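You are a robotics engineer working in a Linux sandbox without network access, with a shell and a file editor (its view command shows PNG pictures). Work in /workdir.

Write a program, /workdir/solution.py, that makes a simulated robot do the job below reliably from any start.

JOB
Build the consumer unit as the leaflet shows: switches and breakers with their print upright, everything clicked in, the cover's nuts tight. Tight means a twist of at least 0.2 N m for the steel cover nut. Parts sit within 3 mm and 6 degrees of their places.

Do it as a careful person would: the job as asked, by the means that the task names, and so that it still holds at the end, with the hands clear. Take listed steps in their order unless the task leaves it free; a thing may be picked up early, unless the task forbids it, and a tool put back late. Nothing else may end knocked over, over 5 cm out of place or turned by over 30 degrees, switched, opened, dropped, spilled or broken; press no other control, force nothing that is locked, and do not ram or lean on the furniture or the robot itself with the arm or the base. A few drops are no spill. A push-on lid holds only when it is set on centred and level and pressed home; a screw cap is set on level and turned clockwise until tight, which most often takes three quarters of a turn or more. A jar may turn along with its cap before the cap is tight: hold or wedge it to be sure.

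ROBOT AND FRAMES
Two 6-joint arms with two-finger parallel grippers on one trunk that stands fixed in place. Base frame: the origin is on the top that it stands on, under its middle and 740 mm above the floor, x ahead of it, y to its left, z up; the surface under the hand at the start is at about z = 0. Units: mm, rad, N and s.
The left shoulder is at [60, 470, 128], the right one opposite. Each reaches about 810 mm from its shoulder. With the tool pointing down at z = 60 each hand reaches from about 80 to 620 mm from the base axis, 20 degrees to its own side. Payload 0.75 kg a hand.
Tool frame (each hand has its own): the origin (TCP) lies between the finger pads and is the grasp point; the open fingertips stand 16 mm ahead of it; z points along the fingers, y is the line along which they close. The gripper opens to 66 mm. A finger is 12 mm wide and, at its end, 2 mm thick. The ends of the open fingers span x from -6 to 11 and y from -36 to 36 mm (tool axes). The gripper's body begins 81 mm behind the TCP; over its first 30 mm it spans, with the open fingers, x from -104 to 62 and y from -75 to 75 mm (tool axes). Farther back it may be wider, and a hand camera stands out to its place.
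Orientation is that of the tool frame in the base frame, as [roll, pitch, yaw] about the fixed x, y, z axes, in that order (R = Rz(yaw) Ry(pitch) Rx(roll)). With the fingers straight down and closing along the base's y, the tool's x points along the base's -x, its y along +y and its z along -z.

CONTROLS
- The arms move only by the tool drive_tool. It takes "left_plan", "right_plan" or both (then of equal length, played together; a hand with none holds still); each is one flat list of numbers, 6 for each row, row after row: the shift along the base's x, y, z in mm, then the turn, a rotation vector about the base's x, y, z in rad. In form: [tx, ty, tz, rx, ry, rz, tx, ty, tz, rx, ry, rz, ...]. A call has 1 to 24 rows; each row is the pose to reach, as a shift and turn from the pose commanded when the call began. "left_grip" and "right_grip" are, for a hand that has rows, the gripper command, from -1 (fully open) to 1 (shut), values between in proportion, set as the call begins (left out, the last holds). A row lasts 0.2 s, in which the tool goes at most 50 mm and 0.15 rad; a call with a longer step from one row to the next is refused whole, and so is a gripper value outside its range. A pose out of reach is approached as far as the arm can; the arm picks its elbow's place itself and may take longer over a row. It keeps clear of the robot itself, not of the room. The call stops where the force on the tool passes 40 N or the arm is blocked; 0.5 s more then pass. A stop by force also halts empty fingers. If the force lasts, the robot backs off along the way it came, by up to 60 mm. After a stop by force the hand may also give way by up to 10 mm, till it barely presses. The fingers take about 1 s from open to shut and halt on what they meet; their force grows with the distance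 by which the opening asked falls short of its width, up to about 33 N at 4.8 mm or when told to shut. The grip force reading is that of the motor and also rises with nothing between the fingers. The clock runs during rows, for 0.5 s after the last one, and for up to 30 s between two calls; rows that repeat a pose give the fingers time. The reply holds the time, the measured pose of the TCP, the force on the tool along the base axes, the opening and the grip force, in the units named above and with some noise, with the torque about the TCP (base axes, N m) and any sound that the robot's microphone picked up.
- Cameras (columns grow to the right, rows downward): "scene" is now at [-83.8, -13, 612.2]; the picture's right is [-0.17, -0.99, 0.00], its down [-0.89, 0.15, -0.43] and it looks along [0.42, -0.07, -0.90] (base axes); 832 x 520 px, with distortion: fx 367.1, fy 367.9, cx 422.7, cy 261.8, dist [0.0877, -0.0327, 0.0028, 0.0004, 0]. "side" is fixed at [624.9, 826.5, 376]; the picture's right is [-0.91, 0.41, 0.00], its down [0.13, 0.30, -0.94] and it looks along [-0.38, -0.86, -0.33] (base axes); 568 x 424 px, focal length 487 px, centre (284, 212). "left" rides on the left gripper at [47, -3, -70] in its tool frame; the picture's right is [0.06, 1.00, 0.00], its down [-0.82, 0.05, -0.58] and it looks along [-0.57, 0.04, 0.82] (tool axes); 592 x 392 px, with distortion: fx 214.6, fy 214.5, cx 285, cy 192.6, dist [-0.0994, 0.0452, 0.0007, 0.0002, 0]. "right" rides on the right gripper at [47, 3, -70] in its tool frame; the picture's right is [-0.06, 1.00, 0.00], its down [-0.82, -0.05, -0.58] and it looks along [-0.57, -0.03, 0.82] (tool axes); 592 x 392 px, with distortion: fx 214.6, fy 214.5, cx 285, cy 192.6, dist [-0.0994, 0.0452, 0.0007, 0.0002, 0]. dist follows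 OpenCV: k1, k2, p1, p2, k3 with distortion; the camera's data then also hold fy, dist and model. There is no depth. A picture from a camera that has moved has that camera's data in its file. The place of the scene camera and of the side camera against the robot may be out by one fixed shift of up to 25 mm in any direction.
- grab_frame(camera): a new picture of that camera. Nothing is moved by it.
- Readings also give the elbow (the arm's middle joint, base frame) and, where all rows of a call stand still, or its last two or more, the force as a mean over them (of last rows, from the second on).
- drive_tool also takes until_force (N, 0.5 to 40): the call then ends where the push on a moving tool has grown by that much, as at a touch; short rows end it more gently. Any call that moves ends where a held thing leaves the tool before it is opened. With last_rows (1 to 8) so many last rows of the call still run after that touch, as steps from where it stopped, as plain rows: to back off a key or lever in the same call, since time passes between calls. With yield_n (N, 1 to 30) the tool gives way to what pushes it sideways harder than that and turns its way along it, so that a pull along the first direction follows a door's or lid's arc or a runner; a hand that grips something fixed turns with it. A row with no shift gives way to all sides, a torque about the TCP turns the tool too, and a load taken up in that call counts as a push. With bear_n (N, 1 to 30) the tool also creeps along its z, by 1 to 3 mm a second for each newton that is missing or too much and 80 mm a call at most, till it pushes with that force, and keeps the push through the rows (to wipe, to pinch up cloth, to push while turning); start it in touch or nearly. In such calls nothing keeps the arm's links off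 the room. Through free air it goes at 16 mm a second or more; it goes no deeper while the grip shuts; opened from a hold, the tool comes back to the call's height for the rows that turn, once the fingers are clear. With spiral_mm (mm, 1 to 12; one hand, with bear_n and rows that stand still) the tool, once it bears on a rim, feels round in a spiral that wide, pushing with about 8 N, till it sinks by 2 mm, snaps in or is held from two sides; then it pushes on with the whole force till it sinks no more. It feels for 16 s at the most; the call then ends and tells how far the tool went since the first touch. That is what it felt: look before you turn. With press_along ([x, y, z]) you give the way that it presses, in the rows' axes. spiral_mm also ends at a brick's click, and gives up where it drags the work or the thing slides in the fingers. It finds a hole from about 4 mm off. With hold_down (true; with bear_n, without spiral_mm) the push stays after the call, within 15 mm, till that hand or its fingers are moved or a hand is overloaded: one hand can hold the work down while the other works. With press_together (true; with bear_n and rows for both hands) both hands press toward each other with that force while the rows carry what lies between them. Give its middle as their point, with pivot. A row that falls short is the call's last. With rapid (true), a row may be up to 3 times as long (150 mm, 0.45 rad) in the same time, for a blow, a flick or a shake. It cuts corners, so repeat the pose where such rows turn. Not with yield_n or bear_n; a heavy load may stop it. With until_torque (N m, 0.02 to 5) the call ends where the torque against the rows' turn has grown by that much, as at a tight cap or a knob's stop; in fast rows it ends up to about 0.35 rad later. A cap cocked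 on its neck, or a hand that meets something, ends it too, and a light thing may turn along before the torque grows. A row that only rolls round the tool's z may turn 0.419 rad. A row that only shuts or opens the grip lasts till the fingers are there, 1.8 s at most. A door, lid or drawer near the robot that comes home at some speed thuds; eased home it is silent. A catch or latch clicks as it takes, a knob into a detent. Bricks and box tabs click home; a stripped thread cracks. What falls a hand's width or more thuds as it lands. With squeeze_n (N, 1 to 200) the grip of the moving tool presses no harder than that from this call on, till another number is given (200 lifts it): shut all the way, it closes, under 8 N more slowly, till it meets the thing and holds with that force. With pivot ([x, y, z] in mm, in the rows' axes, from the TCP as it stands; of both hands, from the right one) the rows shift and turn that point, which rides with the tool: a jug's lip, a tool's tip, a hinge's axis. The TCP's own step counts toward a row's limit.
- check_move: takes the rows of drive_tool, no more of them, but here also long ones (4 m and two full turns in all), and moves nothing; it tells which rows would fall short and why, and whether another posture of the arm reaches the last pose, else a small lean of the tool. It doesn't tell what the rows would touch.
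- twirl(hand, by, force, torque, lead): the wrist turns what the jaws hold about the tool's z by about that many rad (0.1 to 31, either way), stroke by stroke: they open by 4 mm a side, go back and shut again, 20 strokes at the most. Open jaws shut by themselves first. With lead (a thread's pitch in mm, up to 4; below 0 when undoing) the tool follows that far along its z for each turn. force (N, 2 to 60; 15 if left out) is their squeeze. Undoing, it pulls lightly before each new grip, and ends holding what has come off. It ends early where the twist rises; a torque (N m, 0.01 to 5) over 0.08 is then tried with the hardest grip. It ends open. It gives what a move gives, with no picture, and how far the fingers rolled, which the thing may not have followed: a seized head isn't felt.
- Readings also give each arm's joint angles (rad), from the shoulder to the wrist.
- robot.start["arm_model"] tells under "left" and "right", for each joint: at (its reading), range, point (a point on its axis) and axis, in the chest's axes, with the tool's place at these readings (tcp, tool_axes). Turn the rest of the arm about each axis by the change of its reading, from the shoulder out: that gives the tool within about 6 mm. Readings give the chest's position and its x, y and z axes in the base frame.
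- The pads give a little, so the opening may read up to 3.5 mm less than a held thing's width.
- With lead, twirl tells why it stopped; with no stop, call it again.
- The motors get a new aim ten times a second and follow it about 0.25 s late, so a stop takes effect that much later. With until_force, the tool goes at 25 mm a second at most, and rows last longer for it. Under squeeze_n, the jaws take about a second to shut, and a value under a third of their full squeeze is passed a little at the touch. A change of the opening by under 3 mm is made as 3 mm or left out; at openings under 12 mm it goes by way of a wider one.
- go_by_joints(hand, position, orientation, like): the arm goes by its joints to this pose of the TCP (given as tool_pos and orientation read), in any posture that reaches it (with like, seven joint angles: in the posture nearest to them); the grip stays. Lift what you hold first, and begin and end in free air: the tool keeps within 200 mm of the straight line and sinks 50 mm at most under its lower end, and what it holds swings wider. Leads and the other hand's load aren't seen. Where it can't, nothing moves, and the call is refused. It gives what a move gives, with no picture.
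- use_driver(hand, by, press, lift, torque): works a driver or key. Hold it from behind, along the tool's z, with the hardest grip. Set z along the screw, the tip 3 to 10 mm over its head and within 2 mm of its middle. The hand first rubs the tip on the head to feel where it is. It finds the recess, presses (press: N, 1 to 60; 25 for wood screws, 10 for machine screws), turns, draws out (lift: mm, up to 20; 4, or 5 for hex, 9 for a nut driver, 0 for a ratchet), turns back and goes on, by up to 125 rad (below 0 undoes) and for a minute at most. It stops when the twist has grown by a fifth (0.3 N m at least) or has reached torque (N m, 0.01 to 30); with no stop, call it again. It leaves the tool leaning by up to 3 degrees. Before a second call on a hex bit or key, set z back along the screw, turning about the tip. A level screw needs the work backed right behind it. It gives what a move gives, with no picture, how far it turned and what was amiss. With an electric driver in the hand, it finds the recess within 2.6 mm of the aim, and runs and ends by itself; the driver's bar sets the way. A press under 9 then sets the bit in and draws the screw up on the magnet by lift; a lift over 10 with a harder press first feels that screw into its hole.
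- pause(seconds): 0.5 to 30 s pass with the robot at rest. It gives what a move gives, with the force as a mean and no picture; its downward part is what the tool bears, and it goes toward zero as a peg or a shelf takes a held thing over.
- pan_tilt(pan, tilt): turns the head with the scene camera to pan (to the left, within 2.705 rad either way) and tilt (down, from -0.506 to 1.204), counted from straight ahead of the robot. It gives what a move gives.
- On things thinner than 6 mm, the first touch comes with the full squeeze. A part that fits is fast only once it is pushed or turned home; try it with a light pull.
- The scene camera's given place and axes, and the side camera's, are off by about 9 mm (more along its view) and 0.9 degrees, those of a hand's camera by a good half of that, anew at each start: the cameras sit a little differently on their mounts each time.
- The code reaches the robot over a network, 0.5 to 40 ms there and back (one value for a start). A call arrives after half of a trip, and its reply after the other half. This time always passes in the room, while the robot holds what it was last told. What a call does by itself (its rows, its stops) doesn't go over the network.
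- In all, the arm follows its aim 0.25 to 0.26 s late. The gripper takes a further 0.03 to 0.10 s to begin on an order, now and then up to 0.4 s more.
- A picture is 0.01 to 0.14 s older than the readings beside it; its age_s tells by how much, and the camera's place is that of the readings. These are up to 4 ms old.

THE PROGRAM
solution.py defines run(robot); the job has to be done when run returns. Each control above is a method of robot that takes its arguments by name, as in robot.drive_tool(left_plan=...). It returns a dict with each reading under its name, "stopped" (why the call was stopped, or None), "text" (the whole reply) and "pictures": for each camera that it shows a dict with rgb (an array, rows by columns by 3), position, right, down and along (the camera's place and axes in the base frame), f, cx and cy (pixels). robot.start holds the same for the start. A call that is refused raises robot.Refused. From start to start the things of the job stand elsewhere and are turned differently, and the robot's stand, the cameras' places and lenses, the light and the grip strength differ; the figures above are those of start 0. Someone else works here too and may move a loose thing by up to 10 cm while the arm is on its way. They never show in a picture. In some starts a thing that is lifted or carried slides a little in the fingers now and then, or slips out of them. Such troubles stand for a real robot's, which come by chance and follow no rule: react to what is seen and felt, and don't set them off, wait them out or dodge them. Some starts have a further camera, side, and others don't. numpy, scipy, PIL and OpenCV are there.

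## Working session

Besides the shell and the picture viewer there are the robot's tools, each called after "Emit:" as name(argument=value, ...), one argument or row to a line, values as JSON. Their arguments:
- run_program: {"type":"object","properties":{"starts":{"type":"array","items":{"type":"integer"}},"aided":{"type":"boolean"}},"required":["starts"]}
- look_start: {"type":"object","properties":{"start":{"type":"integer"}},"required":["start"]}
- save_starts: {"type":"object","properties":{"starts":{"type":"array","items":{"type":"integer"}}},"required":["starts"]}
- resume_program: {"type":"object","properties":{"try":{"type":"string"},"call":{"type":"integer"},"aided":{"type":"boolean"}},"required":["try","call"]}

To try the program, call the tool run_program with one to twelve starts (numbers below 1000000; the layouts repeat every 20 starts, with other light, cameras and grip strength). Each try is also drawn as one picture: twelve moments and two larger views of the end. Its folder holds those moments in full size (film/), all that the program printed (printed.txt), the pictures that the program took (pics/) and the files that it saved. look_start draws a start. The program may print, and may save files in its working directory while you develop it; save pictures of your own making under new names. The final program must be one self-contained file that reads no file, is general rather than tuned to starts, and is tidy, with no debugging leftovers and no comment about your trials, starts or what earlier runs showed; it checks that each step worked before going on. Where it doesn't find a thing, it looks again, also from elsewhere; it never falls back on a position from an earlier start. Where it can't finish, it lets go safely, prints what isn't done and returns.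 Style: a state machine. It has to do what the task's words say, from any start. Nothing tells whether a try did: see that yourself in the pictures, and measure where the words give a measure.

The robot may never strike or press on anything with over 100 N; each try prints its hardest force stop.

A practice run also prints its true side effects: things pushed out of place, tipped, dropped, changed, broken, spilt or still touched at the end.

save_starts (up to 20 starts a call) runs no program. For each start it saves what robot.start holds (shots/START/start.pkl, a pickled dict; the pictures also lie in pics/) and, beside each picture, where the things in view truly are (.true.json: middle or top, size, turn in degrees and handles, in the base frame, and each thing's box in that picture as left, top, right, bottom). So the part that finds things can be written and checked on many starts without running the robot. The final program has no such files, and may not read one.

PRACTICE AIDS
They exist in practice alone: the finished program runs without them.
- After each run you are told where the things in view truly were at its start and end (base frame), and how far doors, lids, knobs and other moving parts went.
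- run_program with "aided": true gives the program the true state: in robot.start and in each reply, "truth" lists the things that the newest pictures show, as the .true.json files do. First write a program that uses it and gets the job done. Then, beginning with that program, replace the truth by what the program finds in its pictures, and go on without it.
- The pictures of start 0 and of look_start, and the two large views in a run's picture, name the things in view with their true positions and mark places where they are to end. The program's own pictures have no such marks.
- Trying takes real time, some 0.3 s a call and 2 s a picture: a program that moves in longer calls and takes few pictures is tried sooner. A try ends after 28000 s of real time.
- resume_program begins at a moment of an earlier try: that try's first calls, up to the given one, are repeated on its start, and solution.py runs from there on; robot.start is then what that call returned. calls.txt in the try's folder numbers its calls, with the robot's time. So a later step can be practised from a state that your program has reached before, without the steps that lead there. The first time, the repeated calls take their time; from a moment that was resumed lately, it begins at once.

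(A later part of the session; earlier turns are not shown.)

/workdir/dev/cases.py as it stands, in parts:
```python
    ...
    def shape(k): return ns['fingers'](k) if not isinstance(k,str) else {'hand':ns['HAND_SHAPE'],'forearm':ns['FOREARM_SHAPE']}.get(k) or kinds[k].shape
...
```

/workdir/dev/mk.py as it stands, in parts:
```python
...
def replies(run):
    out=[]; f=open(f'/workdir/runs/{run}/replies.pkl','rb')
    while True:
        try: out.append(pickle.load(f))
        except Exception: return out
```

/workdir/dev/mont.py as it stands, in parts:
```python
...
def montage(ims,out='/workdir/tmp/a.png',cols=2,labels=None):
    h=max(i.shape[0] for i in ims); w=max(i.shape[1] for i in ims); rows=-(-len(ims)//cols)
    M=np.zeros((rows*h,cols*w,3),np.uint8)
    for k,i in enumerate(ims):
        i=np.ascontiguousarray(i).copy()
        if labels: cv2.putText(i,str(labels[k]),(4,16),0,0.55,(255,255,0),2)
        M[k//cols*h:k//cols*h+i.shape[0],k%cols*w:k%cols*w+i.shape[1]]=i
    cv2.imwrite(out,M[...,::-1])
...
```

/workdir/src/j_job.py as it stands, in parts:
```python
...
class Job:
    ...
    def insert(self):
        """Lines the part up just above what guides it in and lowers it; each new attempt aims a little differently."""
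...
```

```bash
cd /workdir; cat dev/replay.py dev/ctx.py dev/calls.py dev/hooks.py dev/x_part.py dev/devrun.py; cat tmp/p2.py
```

```text
"""offline replay of a dev run: ns=replay(run, upto=call) runs the present src on the recorded replies"""
import os,sys,pickle,re,glob,traceback
os.environ['OMP_NUM_THREADS']=os.environ['OPENBLAS_NUM_THREADS']='1'
sys.path.insert(0,'/workdir/dev')
import mk,devrun,cv2,numpy as np
class Done(BaseException): pass
class Tape:
    class Refused(Exception): pass
    def __init__(s,run,upto,loose):
        s.run=run; s.R=mk.replies(run); s.i=0; s.n=0; s.upto=upto; s.start=s.R[0][2]; s.loose=loose
        s.files=sorted((f for f in glob.glob(f'/workdir/runs/{run}/pics/*.png') if '/000_' not in f),key=lambda f:int(os.path.basename(f).split('_')[0]))
    def __getattr__(s,name):
        def call(**a):
            if s.i+1>=len(s.R) or s.n>=s.upto: raise Done()
            n,b,r=s.R[s.i+1]
            if s.loose and name!='grab_frame':
                if n=='grab_frame': return dict(s.last,text='')
            while s.loose and name=='grab_frame' and n!=name:
                s.i+=1; s.n+='refused' not in r
                if 'refused' not in r:
                    s.last=r
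                    for arm in s.arms(): arm.read(r)
                if s.i+1>=len(s.R): raise Done()
                n,b,r=s.R[s.i+1]
            if n!=name or a.get('camera')!=b.get('camera'): print('DIVERGED at',s.n+1,name,a.get('camera'),'vs',n,b.get('camera')); raise Done()
            s.i+=1
            if 'refused' in r: raise s.Refused(r['refused'])
            s.n+=1; s.last=r if 't' in r else getattr(s,'last',None)
            s.lastfile=s.files[0] if s.files else None
            r=dict(r,pictures={c:dict(p,rgb=cv2.imread(s.files.pop(0))[...,::-1].copy()) for c,p in r['pictures'].items()})
            return r
        return call
def replay(run,upto=10**6,old=False,keep=60,quiet=0,script=None,pre=None,loose=True):
    d=f'/workdir/runs/{run}'; ns={'START':int(re.search(r'start(\d+)',run).group(1))}; os.chdir('/workdir/tmp')
    if old: exec(compile(open(d+'/src.py').read(),d+'/src.py','exec'),ns)
    else: mk.load_src(ns)
    tape=Tape(run,upto,loose); ns['ROBOT']=rec=devrun.Rec(tape,None)
    class Count:
        def __get__(s,o,t): return tape.n
        def __set__(s,o,v): pass
    rec.__class__=type('R',(devrun.Rec,),{'n':Count()})
    if pre: pre(ns)
    exec(open(d+'/dev_hooks.py' if old else '/workdir/dev/hooks.py').read(),ns); ns['KEEP']=keep
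    init=ns['Job'].__init__
    def grab(self,*a): init(self,*a); ns['JOB']=self
    ns['Job'].__init__=grab; tape.arms=lambda: ns['JOB'].rig.arms
    f=script or [f for f in glob.glob(d+'/dev_x*.py')][0]; exec(compile(open(f).read(),f,'exec'),ns)
    import builtins
    ns['print']=lambda *a,**k: builtins.print(*a,**k) if tape.n>=quiet else None
    try: ns['experiment'](rec)
    except Done: pass
    os.chdir('/workdir'); return ns
def draw(ns,sights,size=(520,380),cols=3,pad=20,gamma=None):
    from mont import montage
    ims=[];L=[]
    for s in sights:
        pic=s.picture; f=s.fit
        a=pic.project(ns['apply'](f.pose,f.shape.hull)); lo=np.clip(a.min(0)-pad,0,(pic.width-30,pic.height-30)); hi=np.clip(a.max(0)+pad,lo+30,(pic.width,pic.height))
        sc=min(size[0]/(hi-lo)[0],size[1]/(hi-lo)[1],6)
        import copy; q=copy.copy(pic)
        if gamma: q.rgb=(np.clip(pic.rgb,0,255)/255)**gamma*255
        ims.append(mk.overlay(q,[f],sc,(*lo,*hi))[:size[1],:size[0]]); L.append('%s %s m%.2f'%(getattr(s,'n',''),s.kind.name[:6],f.match))
    montage(ims,cols=cols,labels=L,out='/workdir/tmp/a.png')
"""context before a matching line: ctx.py RUN regex before after [which]"""
import sys,re,glob
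run,pat,b,a=sys.argv[1],sys.argv[2],int(sys.argv[3]),int(sys.argv[4]); which=[int(x) for x in sys.argv[5].split(',')] if len(sys.argv)>5 else None
for d in sorted(glob.glob('/workdir/runs/'+run+'*')):
    L=[re.sub(r'\[ ','[',re.sub(r' +',' ',l)).replace('; the commanded pose is now the measured one','').replace(' (the readings are from after the stop)','') for l in open(d+'/out.txt').read().splitlines() if not l.startswith(('== choose','== plan','   cpu'))]
    hits=[i for i,l in enumerate(L) if re.search(pat,l)]
    for k,i in enumerate(hits):
        if which is None or k in which:
            print('-----',d.split('/')[-1],k); print('\n'.join(l[:165] for l in L[max(0,i-b):i+a+1]))
"""calls.py RUN from to: the calls with the readings"""
import sys; sys.path.insert(0,'/workdir/dev')
import mk,numpy as np
np.set_printoptions(suppress=True,precision=2,linewidth=200)
R=[r for r in mk.replies(sys.argv[1]) if 'refused' not in r[2]]
for i in range(int(sys.argv[2]),int(sys.argv[3])+1):
    n,a,r=R[i]
    s=next((s for s in('left','right') if s+'_plan' in a or a.get('hand')==s),None)
    if not s: print(i,n,a); continue
    p=np.reshape(a.get(s+'_plan',[0]*6),(-1,6))
    print(i,n,s,len(p),'last',p[-1],{k:(round(v,2) if isinstance(v,float) else v) for k,v in a.items() if 'plan' not in k and n=='drive_tool'},'t%.1f'%r['t'],'\n     pos',np.array(r[s+'_tool_pos']),'q',np.array(r[s+'_joint angles']),'f',r[s+'_force'],'tq',r[s+'_ft_torque'],'w',r[s+'_gripper_width'],r['stopped'] or '',[l for l in r['text'].splitlines() if l.startswith('heard')] or '')
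"""logging hooks, exec'd in the src namespace (ROBOT = recording robot)"""
import time as _time, pickle as _pickle
np.set_printoptions(suppress=True,precision=1,linewidth=200,floatmode='fixed')
KEY={'base':BASE,'cover':COVER,'grommet':GROMMET,'busbar':BUSBAR,'earth':EARTH_BAR,'neutral':NEUTRAL_BAR,'main':MAIN_SWITCH,'trip':TRIP_SWITCH,'yellow b':YELLOW,'blue b':BLUE,'green b':GREEN,'blanking':BLANK}
def kind_of(t): return next((k for a,k in KEY.items() if a in t['name']),None)
def fs(d): return '[%.1f %.1f %.1f|%.1f %.1f %.1f]'%(*d[:3],*np.degrees(d[3:]))
def true_of(thing):
    c=[t for t in ROBOT.truth or [] if kind_of(t) and kind_of(t).name==thing.kind.name]
    return min(c,key=lambda t:norm(thing.middle-t['centre'])) if c else None
def vs_truth(thing):
    t=true_of(thing)
    return '' if t is None else 'err%s tilt %.0f/%.0f'%(thing.middle-t['centre'],np.degrees(np.arccos(np.clip(thing.pose[2,2],-1,1))),t['tilt'])
def wrap(cls,name):
    old=getattr(cls,name)
    def deco(f):
        @functools.wraps(old)
        def new(*a,**k): return f(old,*a,**k)
        setattr(cls,name,new)
    return deco
for _n in [n for n in vars(Job) if n in 'prepare calibrate survey choose search inspect plan pick set_down hand_over seat insert lift press regrip tighten release check recover give_up finish make_room'.split()]:
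    @wrap(Job,_n)
    def _(old,self):
        if 'ON_STATE' in globals(): ON_STATE(self,old.__name__)
        c=_time.process_time(); print('== %s  #%d t%.0f'%(old.__name__,ROBOT.n,ROBOT.t),self.part.kind.name if self.part and old.__name__ not in('choose','survey','search','calibrate') else '')
        try: return old(self)
        finally:
            if old.__name__=='plan' and self.move:
                m=self.move; print('   ->',m.action,m.arm.side,'grip z',m.grip.tool[:3,2],'w',m.grip.width,'tilt %.0f'%np.degrees(np.arccos(-m.station.tool[2,2])),'at',m.station.tool[:3,3],'tight %.1f'%m.station.empty.tightest,'q',np.degrees(joints_for(m.arm.side,m.station.tool)).round())
            if _time.process_time()-c>3: print('   cpu %.1f'%(_time.process_time()-c))
@wrap(View,'sight')
def _(old,self,thing,*a,**k):
    s=old(self,thing,*a,**k); keep(self,s); return s
SIGHTS=[]; KEEP=1
def keep(view,s):
    s.n=ROBOT.n; SIGHTS.append(s); del SIGHTS[:-KEEP]
    if KEEP>1:
        import copy; s.picture=copy.copy(view.picture); s.picture.maps={}
@wrap(View,'track')
def _(old,self,thing,*a,**k):
    before=inverse(self.camera.pose)@thing.pose; ok=old(self,thing,*a,**k); s=SIGHTS[-1]; d=difference(inverse(self.camera.pose)@thing.pose,before); R=before[:3,:3].T
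    print('   %s #%d %s m%.2f c%.2f n%.0f'%('track' if ok else 'LOST ',ROBOT.n,thing.kind.name[:8],s.fit.match,s.surface.match,s.fit.support),fs(np.r_[R@d[:3],R@d[3:]]),vs_truth(thing)); return ok
@wrap(View,'adopt')
def _(old,self,s,*a,**k):
    th=old(self,s,*a,**k); keep(self,s)
    print('   adopt #%d %s m%.2f c%.2f n%.0f'%(ROBOT.n,s.kind.name,s.fit.match,s.surface.match,s.fit.support),th.middle,vs_truth(th)); return th
@wrap(Arm,'align')
def _(old,self,frame,goal,*a,**k):
    n=ROBOT.n; R=lever(np.zeros(3),goal[:3,:3].T); d=R@difference(frame.pose,goal); r=old(self,frame,goal,*a,**k)
    print('   align',fs(d),'->',fs(R@difference(frame.pose,goal)),'%d nudges'%(ROBOT.n-n)); return r
@wrap(Arm,'bear')
def _(old,self,*a,**k):
    p=self.tool.pose[:3,3].copy(); r=old(self,*a,**k); print('   bear %.0f'%a[-1],'read',self.force,'|%.0f|'%norm(self.force),'moved',self.tool.pose[:3,3]-p,r or ''); return r
@wrap(Arm,'jaws')
def _(old,self,w,*a,**k):
    r=old(self,w,*a,**k)
    if w==0: print('   shut',self.opening)
    return r
@wrap(Rig,'call')
def _(old,self,control,**k):
    r=old(self,control,**k); h=[l for l in r['text'].splitlines() if l.startswith('heard')]
    if r.get('stopped') or h: print('   !! #%d'%ROBOT.n,control,r.get('stopped') or '',h)
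    return r
def dump_scene(scene,name='scene.pkl'):
    _pickle.dump([(t.kind.name,t.pose) for t in [scene.bench]+scene.things],open(name,'wb'))
_ff=find_fingers
def find_fingers(picture,opening,guess):
    f=_ff(picture,opening,guess); print('   fingers m%.2f'%f.match,fs(difference(f.pose,guess))); return f
@wrap(Arm,'lower')
def _(old,self,frame,goal,*a,**k):
    r=old(self,frame,goal,*a,**k); R=lever(np.zeros(3),goal[:3,:3].T); print('   lower',fs(R@difference(frame.pose,goal)),'read',self.force); return r
def in_base(thing):
    t=true_of(thing); b=[t for t in ROBOT.truth or [] if kind_of(t) is BASE]
    if not t or not b: return ''
    W=pose(rot_z(radians(b[0]['yaw'])),(*b[0]['centre'][:2],9)); return 'TRUE in base %s tilt %s yaw %s base %s %s'%(apply(inverse(W),t['centre'])-thing.kind.shape.middle,t['tilt'],t['yaw'],b[0]['centre'],b[0]['yaw'])

@wrap(Arm,'roll')
def _(old,self,to,*a,**k):
    r=old(self,to,*a,**k)
    if to>-2: print('   roll %.2f -> %.2f twist %.2f'%(to,self.linkage.q[5],self.twist),'pos',self.tool.pose[:3,3],'f',self.force,'w',self.opening)
    return r
@wrap(Job,'is_in')
def _(old,self,part):
    r=old(self,part)
    if part.parent and norm(self.off_seat(part)[:3])<40: print('   is_in',r,fs(self.off_seat(part)),in_base(part))
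    return r
@wrap(Scene,'build_in')
def _(old,self,part):
    print('   BUILT',part.kind.name,fs(difference(part.local,min(self.steps[0][1]@part.kind.same,key=lambda T:norm(T-part.local)))),in_base(part)); return old(self,part)
@wrap(View,'best_way_round')
def _(old,self,s,thing):
    r=old(self,s,thing)
    if r is not s: print('   flipped %s m%.2f %.0f -> %s m%.2f %.0f'%(s.kind.name,s.fit.match,s.merit,r.kind.name,r.fit.match,r.merit))
    return r
@wrap(View,'find_again')
def _(old,self,thing,radius):
    r=old(self,thing,radius)
    if not r: print('   NOT FOUND again #%d'%ROBOT.n,thing.kind.name,radius,thing.middle,vs_truth(thing))
    return r
@wrap(Arm,'drive')
def _(old,self,readings,ways,free=True):
    try: return old(self,readings,ways,free)
    finally:
        d=difference(Posture(self.side,readings[-1]).tool,self.reading)[:3]
        if free and norm(d)>7: print('   short',d)
@wrap(Arm,'moor')
def _(old,self):
    if self.adrift:
        p=self.reading; old(self); print('   moor',fs(difference(self.reading,p)),self.force,'ADRIFT' if self.adrift else '')
@wrap(Arm,'wring')
def _(old,self,t):
    r=old(self,t); print('   wring',r); return r
"""runs chosen steps first and stops after them; a step that is given up is skipped"""
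import json
PLAN=json.load(open('/workdir/dev/plan.json'))
class Stop(BaseException): pass
def experiment(robot):
    job=Job(robot); scene=job.scene; which=PLAN.get(str(START),list(range(17)))
    scene.steps=[STEPS[i] for i in which]+[s for i,s in enumerate(STEPS) if i not in which]; left=17-len(which)
    def on_state(job,name):
        if name!='finish' and (len(scene.steps)<=left or robot.t>PLAN['cap']): raise Stop()
    globals()['ON_STATE']=on_state; give_up=job.give_up
    def skip():
        job.finish=lambda: None; give_up(); del job.finish
        print('SKIP',job.wanted.name); scene.steps.pop(0); job.spent.clear(); job.seating=False
        return job.survey if scene.steps and scene.base else job.finish
    skip.__name__='give_up'; job.give_up=skip
    try: job.run()
    except Stop: job.finish()
"""dev wrapper: runs the src with logging; solution.py is a stub while developing"""
import os,sys,time,pickle,traceback,re
os.environ['OMP_NUM_THREADS']=os.environ['OPENBLAS_NUM_THREADS']='1'
sys.path.insert(0,'/workdir/dev')
import mk,watch
class Rec:
    def __init__(s,robot,f):
        s._r=robot; s.Refused=robot.Refused; s.start=robot.start; s.f=f; s.n=0; s.last=robot.start; s.truth=robot.start.get('truth'); s.t=robot.start.get('t',0); s.dump('start',{},robot.start)
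    def dump(s,name,args,reply):
        if s.f is None: return
        r=dict(reply); r['pictures']={c:{k:v for k,v in p.items() if k!='rgb'} for c,p in reply.get('pictures',{}).items()}
        pickle.dump((name,args,r),s.f); s.f.flush()
    def __getattr__(s,name):
        def call(**a):
            try: r=getattr(s._r,name)(**a)
            except s.Refused as e:
                s.dump(name,a,{'refused':str(e)}); raise
            s.n+=1; s.dump(name,a,r); s.truth=r.get('truth') or s.truth
            if 't' in r: s.last=r; s.t=r['t']
            return r
        return call
def main(robot,script,seconds=4000):
    watch.watchdog(seconds); real=sys.stdout; sys.stdout=open('out.txt','w',buffering=1); t=time.process_time()
    ns={'START':int(re.search(r'start(\d+)',os.getcwd()).group(1))}
    try:
        open('src.py','w').write(mk.source()); exec(compile(mk.source(),'src.py','exec'),ns)
        ns['ROBOT']=Rec(robot,open('replies.pkl','wb'))
        for f in ('/workdir/dev/hooks.py',script):
            open('dev_'+os.path.basename(f),'w').write(open(f).read()); exec(compile(open(f).read(),f,'exec'),ns)
        ns['experiment'](ns['ROBOT'])
    except Exception: traceback.print_exc(file=sys.stdout)
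    finally:
        print('END cpu %.0f'%(time.process_time()-t)); sys.stdout.flush(); sys.stdout=real
import sys; sys.path.insert(0,'/workdir/dev')
from replay import *
ns=replay('022_start33',168,old=True,keep=40,quiet=10**6,script='/workdir/dev/x_part.py'); job=ns['JOB']
exec(open('/workdir/src/h_plan.py').read(),ns)
globals().update({k:v for k,v in ns.items() if k[0]!='_' and k!='print'})
for stays in (False,True):
  for sb in (0,1,2,3):
    P=Planner(job.scene,job.rig.arms,job.part,job.scene.steps[0][1],1.0,sb,stays); m=P.next_move(); print(stays,m.action,m.arm.side,m.grip.seating,m.station.empty.tightest,m.station.laden.tightest,len(P.checked))
P=Planner(job.scene,job.rig.arms,job.part,job.scene.steps[0][1],1.0,0,False); P.chain()
for e,st in list(P.checked.items())[:6]:
    s=st[e[0]]; print(P.place[e[1]-len(P.holds)],s.cost,s.empty.tightest,s.laden.tightest, s.tool[:3,3])
e,st=list(P.checked.items())[0]; s=st[e[0]]; arm,grip=P.holds[e[0]]
line=np.repeat(s.tool[None],18,0); line[:,2,3]+=np.arange(18)*8
path=joints_for(arm.side,line); print(arm.side,leeway(path).round(2).tolist()); print(np.degrees(path[:8]))
path=path[:8]
hand=beads_at(arm.side,path,hand_beads(26)); print(P.room.clearance(*hand)); load=beads_at(arm.side,path,carried(NUT,inverse(s.tool)@s.at)); print(P.room.clearance(*load))
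import inspect; print(open('/workdir/src/c0_arm.py').read())
```

```bash
cd /workdir; grep -n "nut" runs/023_start110/out.txt | grep -E "==|Setback|BUILT" | awk '{print}' | cut -c1-100 | grep -v -E "regrip|tighten" | head -80; tail -5 runs/023_start110/out.txt
```

```text
873:== inspect  #740 t1088 nut
875:== plan  #743 t1094 nut
877:== pick  #743 t1094 nut
885:== plan  #754 t1106 nut
887:== set_down  #754 t1106 nut
892:== plan  #762 t1119 nut
894:== pick  #762 t1119 nut
903:== recover  #773 t1140 nut
909:== inspect  #776 t1142 nut
911:== plan  #779 t1146 nut
913:== pick  #779 t1146 nut
923:== recover  #789 t1157 nut
930:== inspect  #793 t1163 nut
932:== plan  #796 t1169 nut
934:== pick  #796 t1169 nut
942:== plan  #809 t1190 nut
944:== seat  #809 t1190 nut
947:== insert  #812 t1196 nut
958:== lift  #820 t1203 nut
959:== insert  #821 t1206 nut
1290:Setback: the fingers have missed the nut
1291:== recover  #1131 t1882 nut
1295:== inspect  #1135 t1890 nut
1298:== plan  #1138 t1896 nut
1300:== pick  #1138 t1896 nut
1428:== give_up  #1255 t2139 nut
1433:== inspect  #1256 t2139 nut
1436:== plan  #1259 t2147 nut
1438:== pick  #1259 t2147 nut
1446:== finish  #1271 t2160 nut
   align [-0.3 0.5 -4.4|0.5 -0.3 0.1] -> [-0.7 0.3 -1.0|0.5 -0.2 0.1] 1 nudges
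   shut 24.9
   track #1271 nut m0.92 c0.96 n95 [0.1 -0.1 -0.6|-1.5 -1.3 -0.0] 
== finish  #1271 t2160 nut
END cpu 126
```

```bash
cd /workdir; sed -n 866,1030p runs/023_start110/out.txt | sed 's/  */ /g' | cut -c1-150 | grep -v -E "^== (choose|plan)"; cat runs/023_start110/calls.txt | sed -n 1,3p
```

```text
== release #736 t1085 cover
== check #738 t1088 cover
 track #739 base m0.87 c0.93 n87 [-0.6 -0.6 0.5|-0.2 -0.0 -0.1] err[ 6.7 -1.7 4.2] tilt 0/0
 track #739 cover m0.94 c0.97 n331 [0.8 -1.1 1.5|-0.1 0.4 0.4] err[ 7.7 -1.8 1.4] tilt 0/0
 BUILT cover [0.8 -1.0 1.4|-0.1 0.5 0.4] TRUE in base [ 1.0 -2.0 16.0] tilt 0 yaw 90.0 base [413.0, 50.0, 52.0] -90.0
== survey #739 t1088 
== inspect #740 t1088 nut
 adopt #743 nut m0.98 c0.84 n96 [ 226.4 -131.7 17.2] 
 -> pick right grip z [ 0.0 0.0 -1.0] w 26 tilt 2 at [ 227.0 -131.8 33.7] tight 7.9 q [ 63.0 14.0 110.0 3.0 56.0 148.0]
== pick #743 t1094 nut
 track #745 nut m0.99 c0.85 n90 [-0.1 -0.1 0.4|-1.1 -1.4 -0.1] 
 track #748 nut m0.99 c0.81 n135 [-0.0 -0.5 0.2|-0.6 0.1 1.0] 
 align [-0.0 0.8 -0.4|0.5 0.3 0.8] -> [-0.0 0.8 -0.4|0.5 0.3 0.8] 0 nudges
 track #750 nut m0.98 c0.79 n142 [-0.9 0.3 -0.9|0.4 1.6 0.5] 
 align [-0.2 -0.0 -4.3|-0.4 1.4 0.4] -> [-0.1 0.1 -0.4|-0.3 1.2 0.1] 1 nudges
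 shut 24.1
 track #754 nut m0.98 c0.89 n102 [-1.1 -0.0 -1.6|-1.3 -1.8 -0.4] 
 -> set_down right grip z [-0.0 0.0 -1.0] w 26 tilt 1 at [190.2 1.4 25.7] tight 9.2 q [ 74.0 34.0 79.0 1.0 68.0 149.0]
== set_down #754 t1106 nut
 track #756 nut m0.93 c0.90 n96 [-1.6 0.2 -1.4|1.0 2.7 -0.2] 
 align [-0.1 1.8 1.4|0.0 0.1 0.5] -> [-0.1 1.8 1.4|0.0 0.1 0.5] 0 nudges
 lower [0.1 0.8 1.2|-0.1 -0.3 0.0] read [0.7 1.3 3.5]
 track #762 nut m0.96 c0.90 n83 [3.0 -0.8 1.5|-0.1 -0.4 0.4] 
 -> pick left grip z [ 0.0 0.0 -1.0] w 26 tilt 0 at [189.2 1.9 24.2] tight 8.2 q [-75.0 33.0 82.0 0.0 66.0 9.0]
== pick #762 t1119 nut
 track #765 nut m0.98 c0.94 n87 [-0.4 -0.2 -0.1|-0.0 -0.1 0.4] 
 track #768 nut m0.99 c0.95 n129 [-1.0 0.3 0.9|0.2 0.3 1.3] 
 align [0.1 -1.1 1.2|0.3 -0.3 1.4] -> [0.1 -1.1 1.2|0.3 -0.3 1.4] 0 nudges
 track #770 nut m0.99 c0.95 n130 [0.4 0.1 -0.4|0.4 -0.1 0.5] 
 align [1.1 -0.2 -3.4|0.5 0.5 0.5] -> [0.5 -0.0 -0.6|0.4 -0.2 0.2] 1 nudges
 shut 24.4
 !! #773 drive_tool stopped in row 13 (left hand): the held thing left the tool; the commanded pose is now the measured one ['heard: thud']
Setback: the left arm stopped: stopped in row 13 (left hand): the held thing left the tool; the commanded pose is now the measured one
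== recover #773 t1140 nut
 shut 0.0
 moor [-0.1 0.0 0.1|0.0 0.0 0.0] [-0.1 1.4 -0.8] 
== survey #775 t1142 
 adopt #776 nut m1.00 c0.97 n40 [151.3 0.4 7.6] 
== inspect #776 t1142 nut
 adopt #779 nut m1.00 c0.94 n93 [152.3 2.1 7.5] 
 -> pick left grip z [ 0.0 0.0 -1.0] w 26 tilt 0 at [152.3 2.0 24.0] tight 7.9 q [-79.0 31.0 84.0 -0.0 65.0 29.0]
== pick #779 t1146 nut
 track #781 nut m1.00 c0.87 n87 [-0.9 -0.3 -0.6|0.0 -0.0 1.3] 
 track #784 nut m0.97 c0.84 n122 [0.7 -0.1 -1.4|0.2 0.1 2.0] 
 align [-0.9 0.3 -2.0|-0.3 0.0 1.7] -> [-0.9 0.3 -2.0|-0.3 0.0 1.7] 0 nudges
 track #786 nut m0.96 c0.86 n127 [-0.1 -0.2 -0.4|0.1 -0.0 -0.0] 
 align [-0.5 -2.0 -3.7|0.2 -0.3 -0.1] -> [0.1 0.5 -0.3|-0.4 0.1 -0.3] 1 nudges
 shut 24.6
 !! #789 drive_tool stopped in row 6 (left hand): the held thing left the tool; the commanded pose is now the measured one []
 short [-0.1 1.3 52.5]
Setback: the left arm stopped: stopped in row 6 (left hand): the held thing left the tool; the commanded pose is now the measured one
== recover #789 t1157 nut
 shut 0.0
 moor [0.1 0.1 0.1|0.0 -0.0 -0.1] [ 0.5 0.9 -0.9] 
== survey #791 t1159 
 track #793 base m0.95 c0.92 n139 [0.7 0.5 -0.1|-0.0 -0.0 0.2] err[ 7.2 -2.5 4.2] tilt 0/0
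 adopt #793 nut m0.93 c0.96 n35 [149.3 -1.0 7.6] 
== inspect #793 t1163 nut
 adopt #796 nut m1.00 c0.81 n95 [149.6 -1.1 7.5] 
 -> pick left grip z [ 0.0 0.0 -1.0] w 26 tilt 0 at [149.6 -1.1 24.0] tight 8.0 q [-79.0 32.0 84.0 -0.0 65.0 -32.0]
== pick #796 t1169 nut
 track #799 nut m1.00 c0.95 n87 [-0.7 1.4 -0.7|0.1 0.0 0.9] 
 track #802 nut m0.97 c0.97 n124 [-0.6 0.9 -1.8|-0.3 0.1 -0.0] 
 align [-1.5 -0.6 -2.4|-0.3 -0.1 0.1] -> [-1.5 -0.6 -2.4|-0.3 -0.1 0.1] 0 nudges
 track #804 nut m0.96 c0.97 n128 [0.0 0.0 -0.4|-0.1 0.0 -0.6] 
 align [1.2 -1.4 -1.6|0.2 0.0 -0.8] -> [0.6 0.7 0.9|-0.3 -0.3 -0.1] 2 nudges
 shut 24.1
 track #809 nut m0.90 c0.94 n75 [-1.6 -0.3 3.3|2.3 -9.9 0.2] 
 -> seat left grip z [-0.2 -0.0 -1.0] w 26 tilt 10 at [422.1 165.5 95.4] tight 2.5 q [-42.0 31.0 70.0 6.0 86.0 47.0]
== seat #809 t1190 nut
 track #811 nut m0.88 c0.90 n77 [0.2 -0.0 0.5|-0.0 -1.3 0.8] 
 track #811 base m0.89 c0.92 n103 [0.5 -1.2 1.8|-0.3 -0.0 0.4] err[ 7.0 -2.6 4.3] tilt 0/0
== insert #812 t1196 nut
 track #813 nut m0.91 c0.92 n76 [0.0 0.1 -0.1|0.1 -0.2 0.1] 
 track #813 base m0.87 c0.86 n101 [-0.2 -0.2 0.2|-0.0 -0.1 -0.0] err[ 6.9 -2.5 4.3] tilt 0/0
 align [-0.6 1.4 2.1|-0.2 -0.3 0.2] -> [-0.1 -0.3 0.6|-0.2 -0.1 2.3] 2 nudges
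 track #816 nut m0.91 c0.94 n77 [-0.0 -0.1 -0.0|-0.1 0.0 -0.1] 
 track #816 base m0.90 c0.89 n98 [-0.1 -0.1 -0.0|-0.0 0.0 0.0] err[ 6.8 -2.5 4.3] tilt 0/0
 align [-0.1 -0.2 0.6|-0.3 -0.1 2.1] -> [-0.1 -0.2 0.6|-0.3 -0.1 2.1] 0 nudges
 lower [-0.4 1.7 7.0|0.5 -0.4 0.1] read [-3.4 2.3 10.6]
 track #820 nut m0.89 c0.93 n74 [-0.1 -0.0 0.1|-0.2 0.2 0.0] 
 track #820 base m0.87 c0.90 n100 [-0.2 0.1 -0.1|-0.0 0.1 0.0] err[ 6.9 -2.4 4.3] tilt 0/0
 is_in False [-0.4 1.6 19.5|0.4 -0.2 0.0] 
== lift #820 t1203 nut
== insert #821 t1206 nut
 track #822 nut m0.87 c0.90 n73 [0.3 -0.2 -0.1|-0.4 -0.9 -1.0] 
 track #822 base m0.91 c0.86 n100 [0.3 -0.2 0.3|-0.0 -0.0 -0.0] err[ 6.8 -2.5 4.3] tilt 0/0
 align [0.9 2.0 13.5|0.1 -1.1 -0.5] -> [-0.3 -0.5 -1.2|-1.1 0.3 2.4] 1 nudges
 track #824 nut m0.89 c0.94 n76 [0.0 0.1 -0.1|0.3 0.0 -0.2] 
 track #824 base m0.90 c0.88 n92 [-0.5 -0.2 -0.2|-0.0 0.1 -0.0] err[ 6.7 -2.4 4.3] tilt 0/0
 align [0.1 -0.3 -1.3|-0.8 0.2 2.2] -> [0.1 -0.3 -1.3|-0.8 0.2 2.2] 0 nudges
 lower [-2.9 1.0 1.3|-0.1 0.2 0.3] read [-0.5 0.9 4.8]
 lower [-3.2 0.9 15.2|0.0 0.2 0.2] read [ 4.0 -1.9 10.5]
 track #829 nut m0.93 c0.91 n79 [0.0 0.1 -0.2|0.3 0.0 -0.3] 
 track #829 base m0.87 c0.91 n132 [-0.8 0.3 -0.7|-0.0 0.3 0.1] err[ 6.8 -2.3 4.3] tilt 0/0
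 is_in True [-3.5 0.1 12.5|0.4 -0.0 -0.0] 
== regrip #829 t1214 nut
 bear 0 read [-0.1 -0.5 -1.3] |1| moved [-0.0 -0.2 -0.1] 
 align [-1.3 1.5 4.6|2.0 11.6 -0.3] -> [-0.5 0.4 -1.9|1.4 2.5 -4.6] 2 nudges
 track #836 base m0.88 c0.93 n135 [-0.7 -1.2 0.3|-0.8 -0.1 0.5] err[ 6.8 -1.9 4.3] tilt 0/0
 track #836 nut m0.93 c0.70 n94 [0.4 1.5 -13.3|1.8 0.1 -1.3] 
 is_in True [0.3 1.5 -0.7|1.8 0.1 -0.0] 
 align [2.6 2.3 -15.0|0.6 -3.1 2.9] -> [-0.6 0.7 -0.6|-0.1 -0.9 1.1] 1 nudges
 shut 24.4
== tighten #838 t1223 nut
 bear 4 read [0.0 0.5 4.3] |4| moved [ 0.1 -0.0 0.0] 
 roll 0.00 -> -0.01 twist 0.18 pos [420.7 171.6 100.3] f [ 3.7 -4.3 3.6] w 24.4
 roll 2.78 -> 2.77 twist 0.16 pos [420.0 171.3 99.5] f [ 0.3 -0.3 6.4] w 24.4
== regrip #841 t1238 nut
 bear 0 read [-0.5 1.7 0.5] |2| moved [-0.0 0.1 -0.0] 
 align [0.6 -2.6 0.4|0.2 -1.4 3.8] -> [-0.0 -1.6 0.1|-0.3 -1.6 3.5] 1 nudges
 track #847 base m0.86 c0.96 n131 [-0.6 -0.8 0.1|-0.6 0.2 0.1] err[ 6.9 -1.8 4.4] tilt 0/0
 LOST #847 nut m0.74 c0.70 n83 [0.0 0.0 0.0|0.0 0.0 0.0] 
 align [1.2 0.6 -1.5|-0.7 0.4 1.3] -> [-0.1 0.7 -0.1|-0.6 0.1 1.0] 1 nudges
 shut 24.9
== tighten #849 t1247 nut
 bear 4 read [ 1.5 -2.5 6.1] |7| moved [-0.0 -0.0 0.0] 
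 roll 0.00 -> -0.01 twist 0.14 pos [420.7 172.1 100.9] f [ 3.9 -2.5 5.7] w 24.9
 roll 2.78 -> 2.77 twist 0.14 pos [420.7 170.7 100.6] f [ 6.8 -5.7 8.1] w 24.9
== regrip #852 t1262 nut
 bear 0 read [-4.0 4.2 -2.1] |6| moved [-0.5 0.5 0.5] 
 align [0.3 -1.4 -1.1|-0.6 -1.3 3.7] -> [0.3 -1.4 -1.1|-0.6 -1.3 3.7] 0 nudges
 track #857 base m0.86 c0.96 n130 [-0.3 -1.2 0.1|-0.7 0.1 0.0] err[ 6.8 -1.8 4.4] tilt 0/0
 LOST #857 nut m0.75 c0.71 n119 [0.0 0.0 0.0|0.0 0.0 0.0] 
 align [0.2 -0.6 -1.4|-0.4 0.3 1.1] -> [-0.3 0.1 -0.2|-0.5 0.3 0.6] 2 nudges
 shut 24.4
== tighten #860 t1272 nut
 bear 4 read [ 2.1 -2.4 7.3] |8| moved [ 0.0 0.2 -0.3] 
 roll 0.00 -> -0.01 twist 0.13 pos [420.1 171.8 101.2] f [-0.7 0.4 1.0] w 24.4
 roll 2.78 -> 2.77 twist 0.15 pos [420.1 171.4 100.5] f [-0.5 -0.6 4.6] w 24.4
== regrip #863 t1285 nut
 bear 0 read [-5.6 4.9 -0.2] |7| moved [-0.2 0.0 0.8] 
 align [0.1 -1.3 -1.3|-0.7 -1.3 3.5] -> [0.1 -1.3 -1.3|-0.7 -1.3 3.5] 0 nudges
 track #868 base m0.85 c0.95 n130 [-0.2 -1.1 0.2|-0.5 0.2 -0.1] err[ 6.8 -1.8 4.4] tilt 0/0
 LOST #868 nut m0.75 c0.71 n86 [0.0 0.0 0.0|0.0 0.0 0.0] 
 align [0.1 -0.1 -1.3|-0.7 0.4 0.9] -> [0.1 -0.1 -1.3|-0.7 0.4 0.9] 0 nudges
 shut 24.9
== tighten #869 t1294 nut
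 bear 4 read [ 2.1 -1.7 5.5] |6| moved [ 0.4 -0.3 -0.1] 
 roll 0.00 -> -0.00 twist 0.14 pos [420.0 172.7 101.7] f [-2.7 1.7 3.8] w 24.9
 roll 2.78 -> 2.77 twist 0.15 pos [420.2 170.8 101.5] f [ 3.8 -3.5 8.2] w 24.6
== regrip #872 t1308 nut
 bear 0 read [ 3.2 -2.7 1.2] |4| moved [ 0.8 -0.5 0.8] 
 align [1.2 -0.6 -2.3|-0.9 -0.8 3.4] -> [1.2 -0.6 -2.3|-0.9 -0.8 3.4] 0 nudges
 track #877 base m0.86 c0.95 n130 [0.1 -0.2 0.4|-0.4 0.0 0.2] err[ 7.0 -1.9 4.4] tilt 0/0
 LOST #877 nut m0.75 c0.76 n78 [0.0 0.0 0.0|0.0 0.0 0.0] 
 align [0.1 0.0 -2.6|-0.6 0.5 1.0] -> [-0.6 -0.5 0.0|-0.5 0.3 0.7] 3 nudges
 shut 24.4
== tighten #881 t1319 nut
 bear 4 read [ 3.3 -2.3 6.6] |8| moved [-0.1 0.1 -0.1] 
 roll 0.00 -> -0.01 twist 0.14 pos [420.4 171.7 100.1] f [-1.2 0.4 2.9] w 24.4
 roll 2.78 -> 2.77 twist 0.18 pos [419.1 170.8 99.7] f [ 0.8 -0.6 5.8] w 24.4
== regrip #884 t1333 nut
 bear 0 read [-2.5 2.0 0.5] |3| moved [-0.0 -0.0 0.1] 
 align [-0.1 -1.7 0.1|-0.6 -0.9 3.5] -> [-0.1 -1.7 0.1|-0.6 -0.9 3.5] 0 nudges
 track #889 base m0.86 c0.96 n130 [-0.2 -0.7 0.2|-0.4 0.1 -0.1] err[ 6.9 -1.9 4.4] tilt 0/0
1 2.9 s go_by_joints
2 4.0 s go_by_joints
3 5.0 s pan_tilt
```

```bash
cd /workdir; ls runs/023_start110/pics | awk -F_ '$1>=0' | sed -n 1,3p; cat dev/mont.py; python3 - <<'E'
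import sys; sys.path.insert(0,'/workdir/dev')
import mk,glob,os
R=[r for r in mk.replies('023_start110') if 'refused' not in r[2]]
files=sorted((f for f in glob.glob('/workdir/runs/023_start110/pics/*.png') if '/000_' not in f),key=lambda f:int(os.path.basename(f).split('_')[0]))
k=0
for i,(n,a,r) in enumerate(R):
    if i==0: continue
    for c in r['pictures']:
        if 740<i<860: print(i,os.path.basename(files[k]),end='; ')
        k+=1
E
```

```text
000_left.json
000_left.png
000_right.json
import sys; sys.path.insert(0,'/workdir/dev')
import numpy as np,cv2,pickle
def montage(ims,out='/workdir/tmp/a.png',cols=2,labels=None):
    h=max(i.shape[0] for i in ims); w=max(i.shape[1] for i in ims); rows=-(-len(ims)//cols)
    M=np.zeros((rows*h,cols*w,3),np.uint8)
    for k,i in enumerate(ims):
        i=np.ascontiguousarray(i).copy()
        if labels: cv2.putText(i,str(labels[k]),(4,16),0,0.55,(255,255,0),2)
        M[k//cols*h:k//cols*h+i.shape[0],k%cols*w:k%cols*w+i.shape[1]]=i
    cv2.imwrite(out,M[...,::-1])
if __name__=='__main__':
    from k0 import load
    L=load(sys.argv[1]); idx=eval(sys.argv[2]); sc=float(sys.argv[3]) if len(sys.argv)>3 else 1; cols=int(sys.argv[4]) if len(sys.argv)>4 else 2
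    crop=eval(sys.argv[5]) if len(sys.argv)>5 else (0,0,2000,2000)
    montage([cv2.resize(L[i]['pic']['rgb'][crop[1]:crop[3],crop[0]:crop[2]],None,fx=sc,fy=sc,interpolation=cv2.INTER_CUBIC if sc>=1 else cv2.INTER_AREA) for i in idx],cols=cols,labels=[f"{i} {L[i]['tag']}" for i in idx])
743 790_right.png; 745 792_right.png; 748 795_right.png; 750 797_right.png; 754 801_right.png; 756 803_right.png; 762 809_right.png; 765 812_left.png; 768 815_left.png; 770 817_left.png; 776 823_scene.png; 779 826_left.png; 781 828_left.png; 784 831_left.png; 786 833_left.png; 793 840_scene.png; 796 843_right.png; 799 846_left.png; 802 849_left.png; 804 851_left.png; 809 856_left.png; 811 858_left.png; 813 860_left.png; 816 863_left.png; 820 867_left.png; 822 869_left.png; 824 871_left.png; 829 876_left.png; 836 883_left.png; 847 895_left.png; 857 905_left.png; 
```

```bash
cd /workdir; cat > dev/crop.py <<'E'
"""crop.py RUN calls.. : pictures of these calls (optionally call:x0,y0,x1,y1)"""
import sys; sys.path.insert(0,'/workdir/dev')
import mk,glob,os,cv2
from mont import montage
def files_of(run):
    R=[r for r in mk.replies(run) if 'refused' not in r[2]]
    files=sorted((f for f in glob.glob(f'/workdir/runs/{run}/pics/*.png') if '/000_' not in f),key=lambda f:int(os.path.basename(f).split('_')[0]))
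    out={};k=0
    for i,(n,a,r) in enumerate(R):
        if i:
            for c in r['pictures']: out[i]=files[k]; k+=1
    return out
if __name__=='__main__':
    F=files_of(sys.argv[1]); ims=[];L=[]; box=(0,0,832,520); cols=int(os.environ.get('COLS',3)); W=1560//cols
    for a in sys.argv[2:]:
        if ':' in a: a,b=a.split(':'); box=tuple(map(int,b.split(',')))
        im=cv2.imread(F[int(a)])[box[1]:box[3],box[0]:box[2],::-1]; s=W/im.shape[1]
        ims.append(cv2.resize(im,None,fx=s,fy=s,interpolation=cv2.INTER_CUBIC)); L.append(a)
    montage(ims,cols=cols,labels=L)
E
COLS=4 python3 dev/crop.py 023_start110 750:215,150,365,290 768 770 779 784 786 802 804 809 829 836 847
```

```text
(no output)
```

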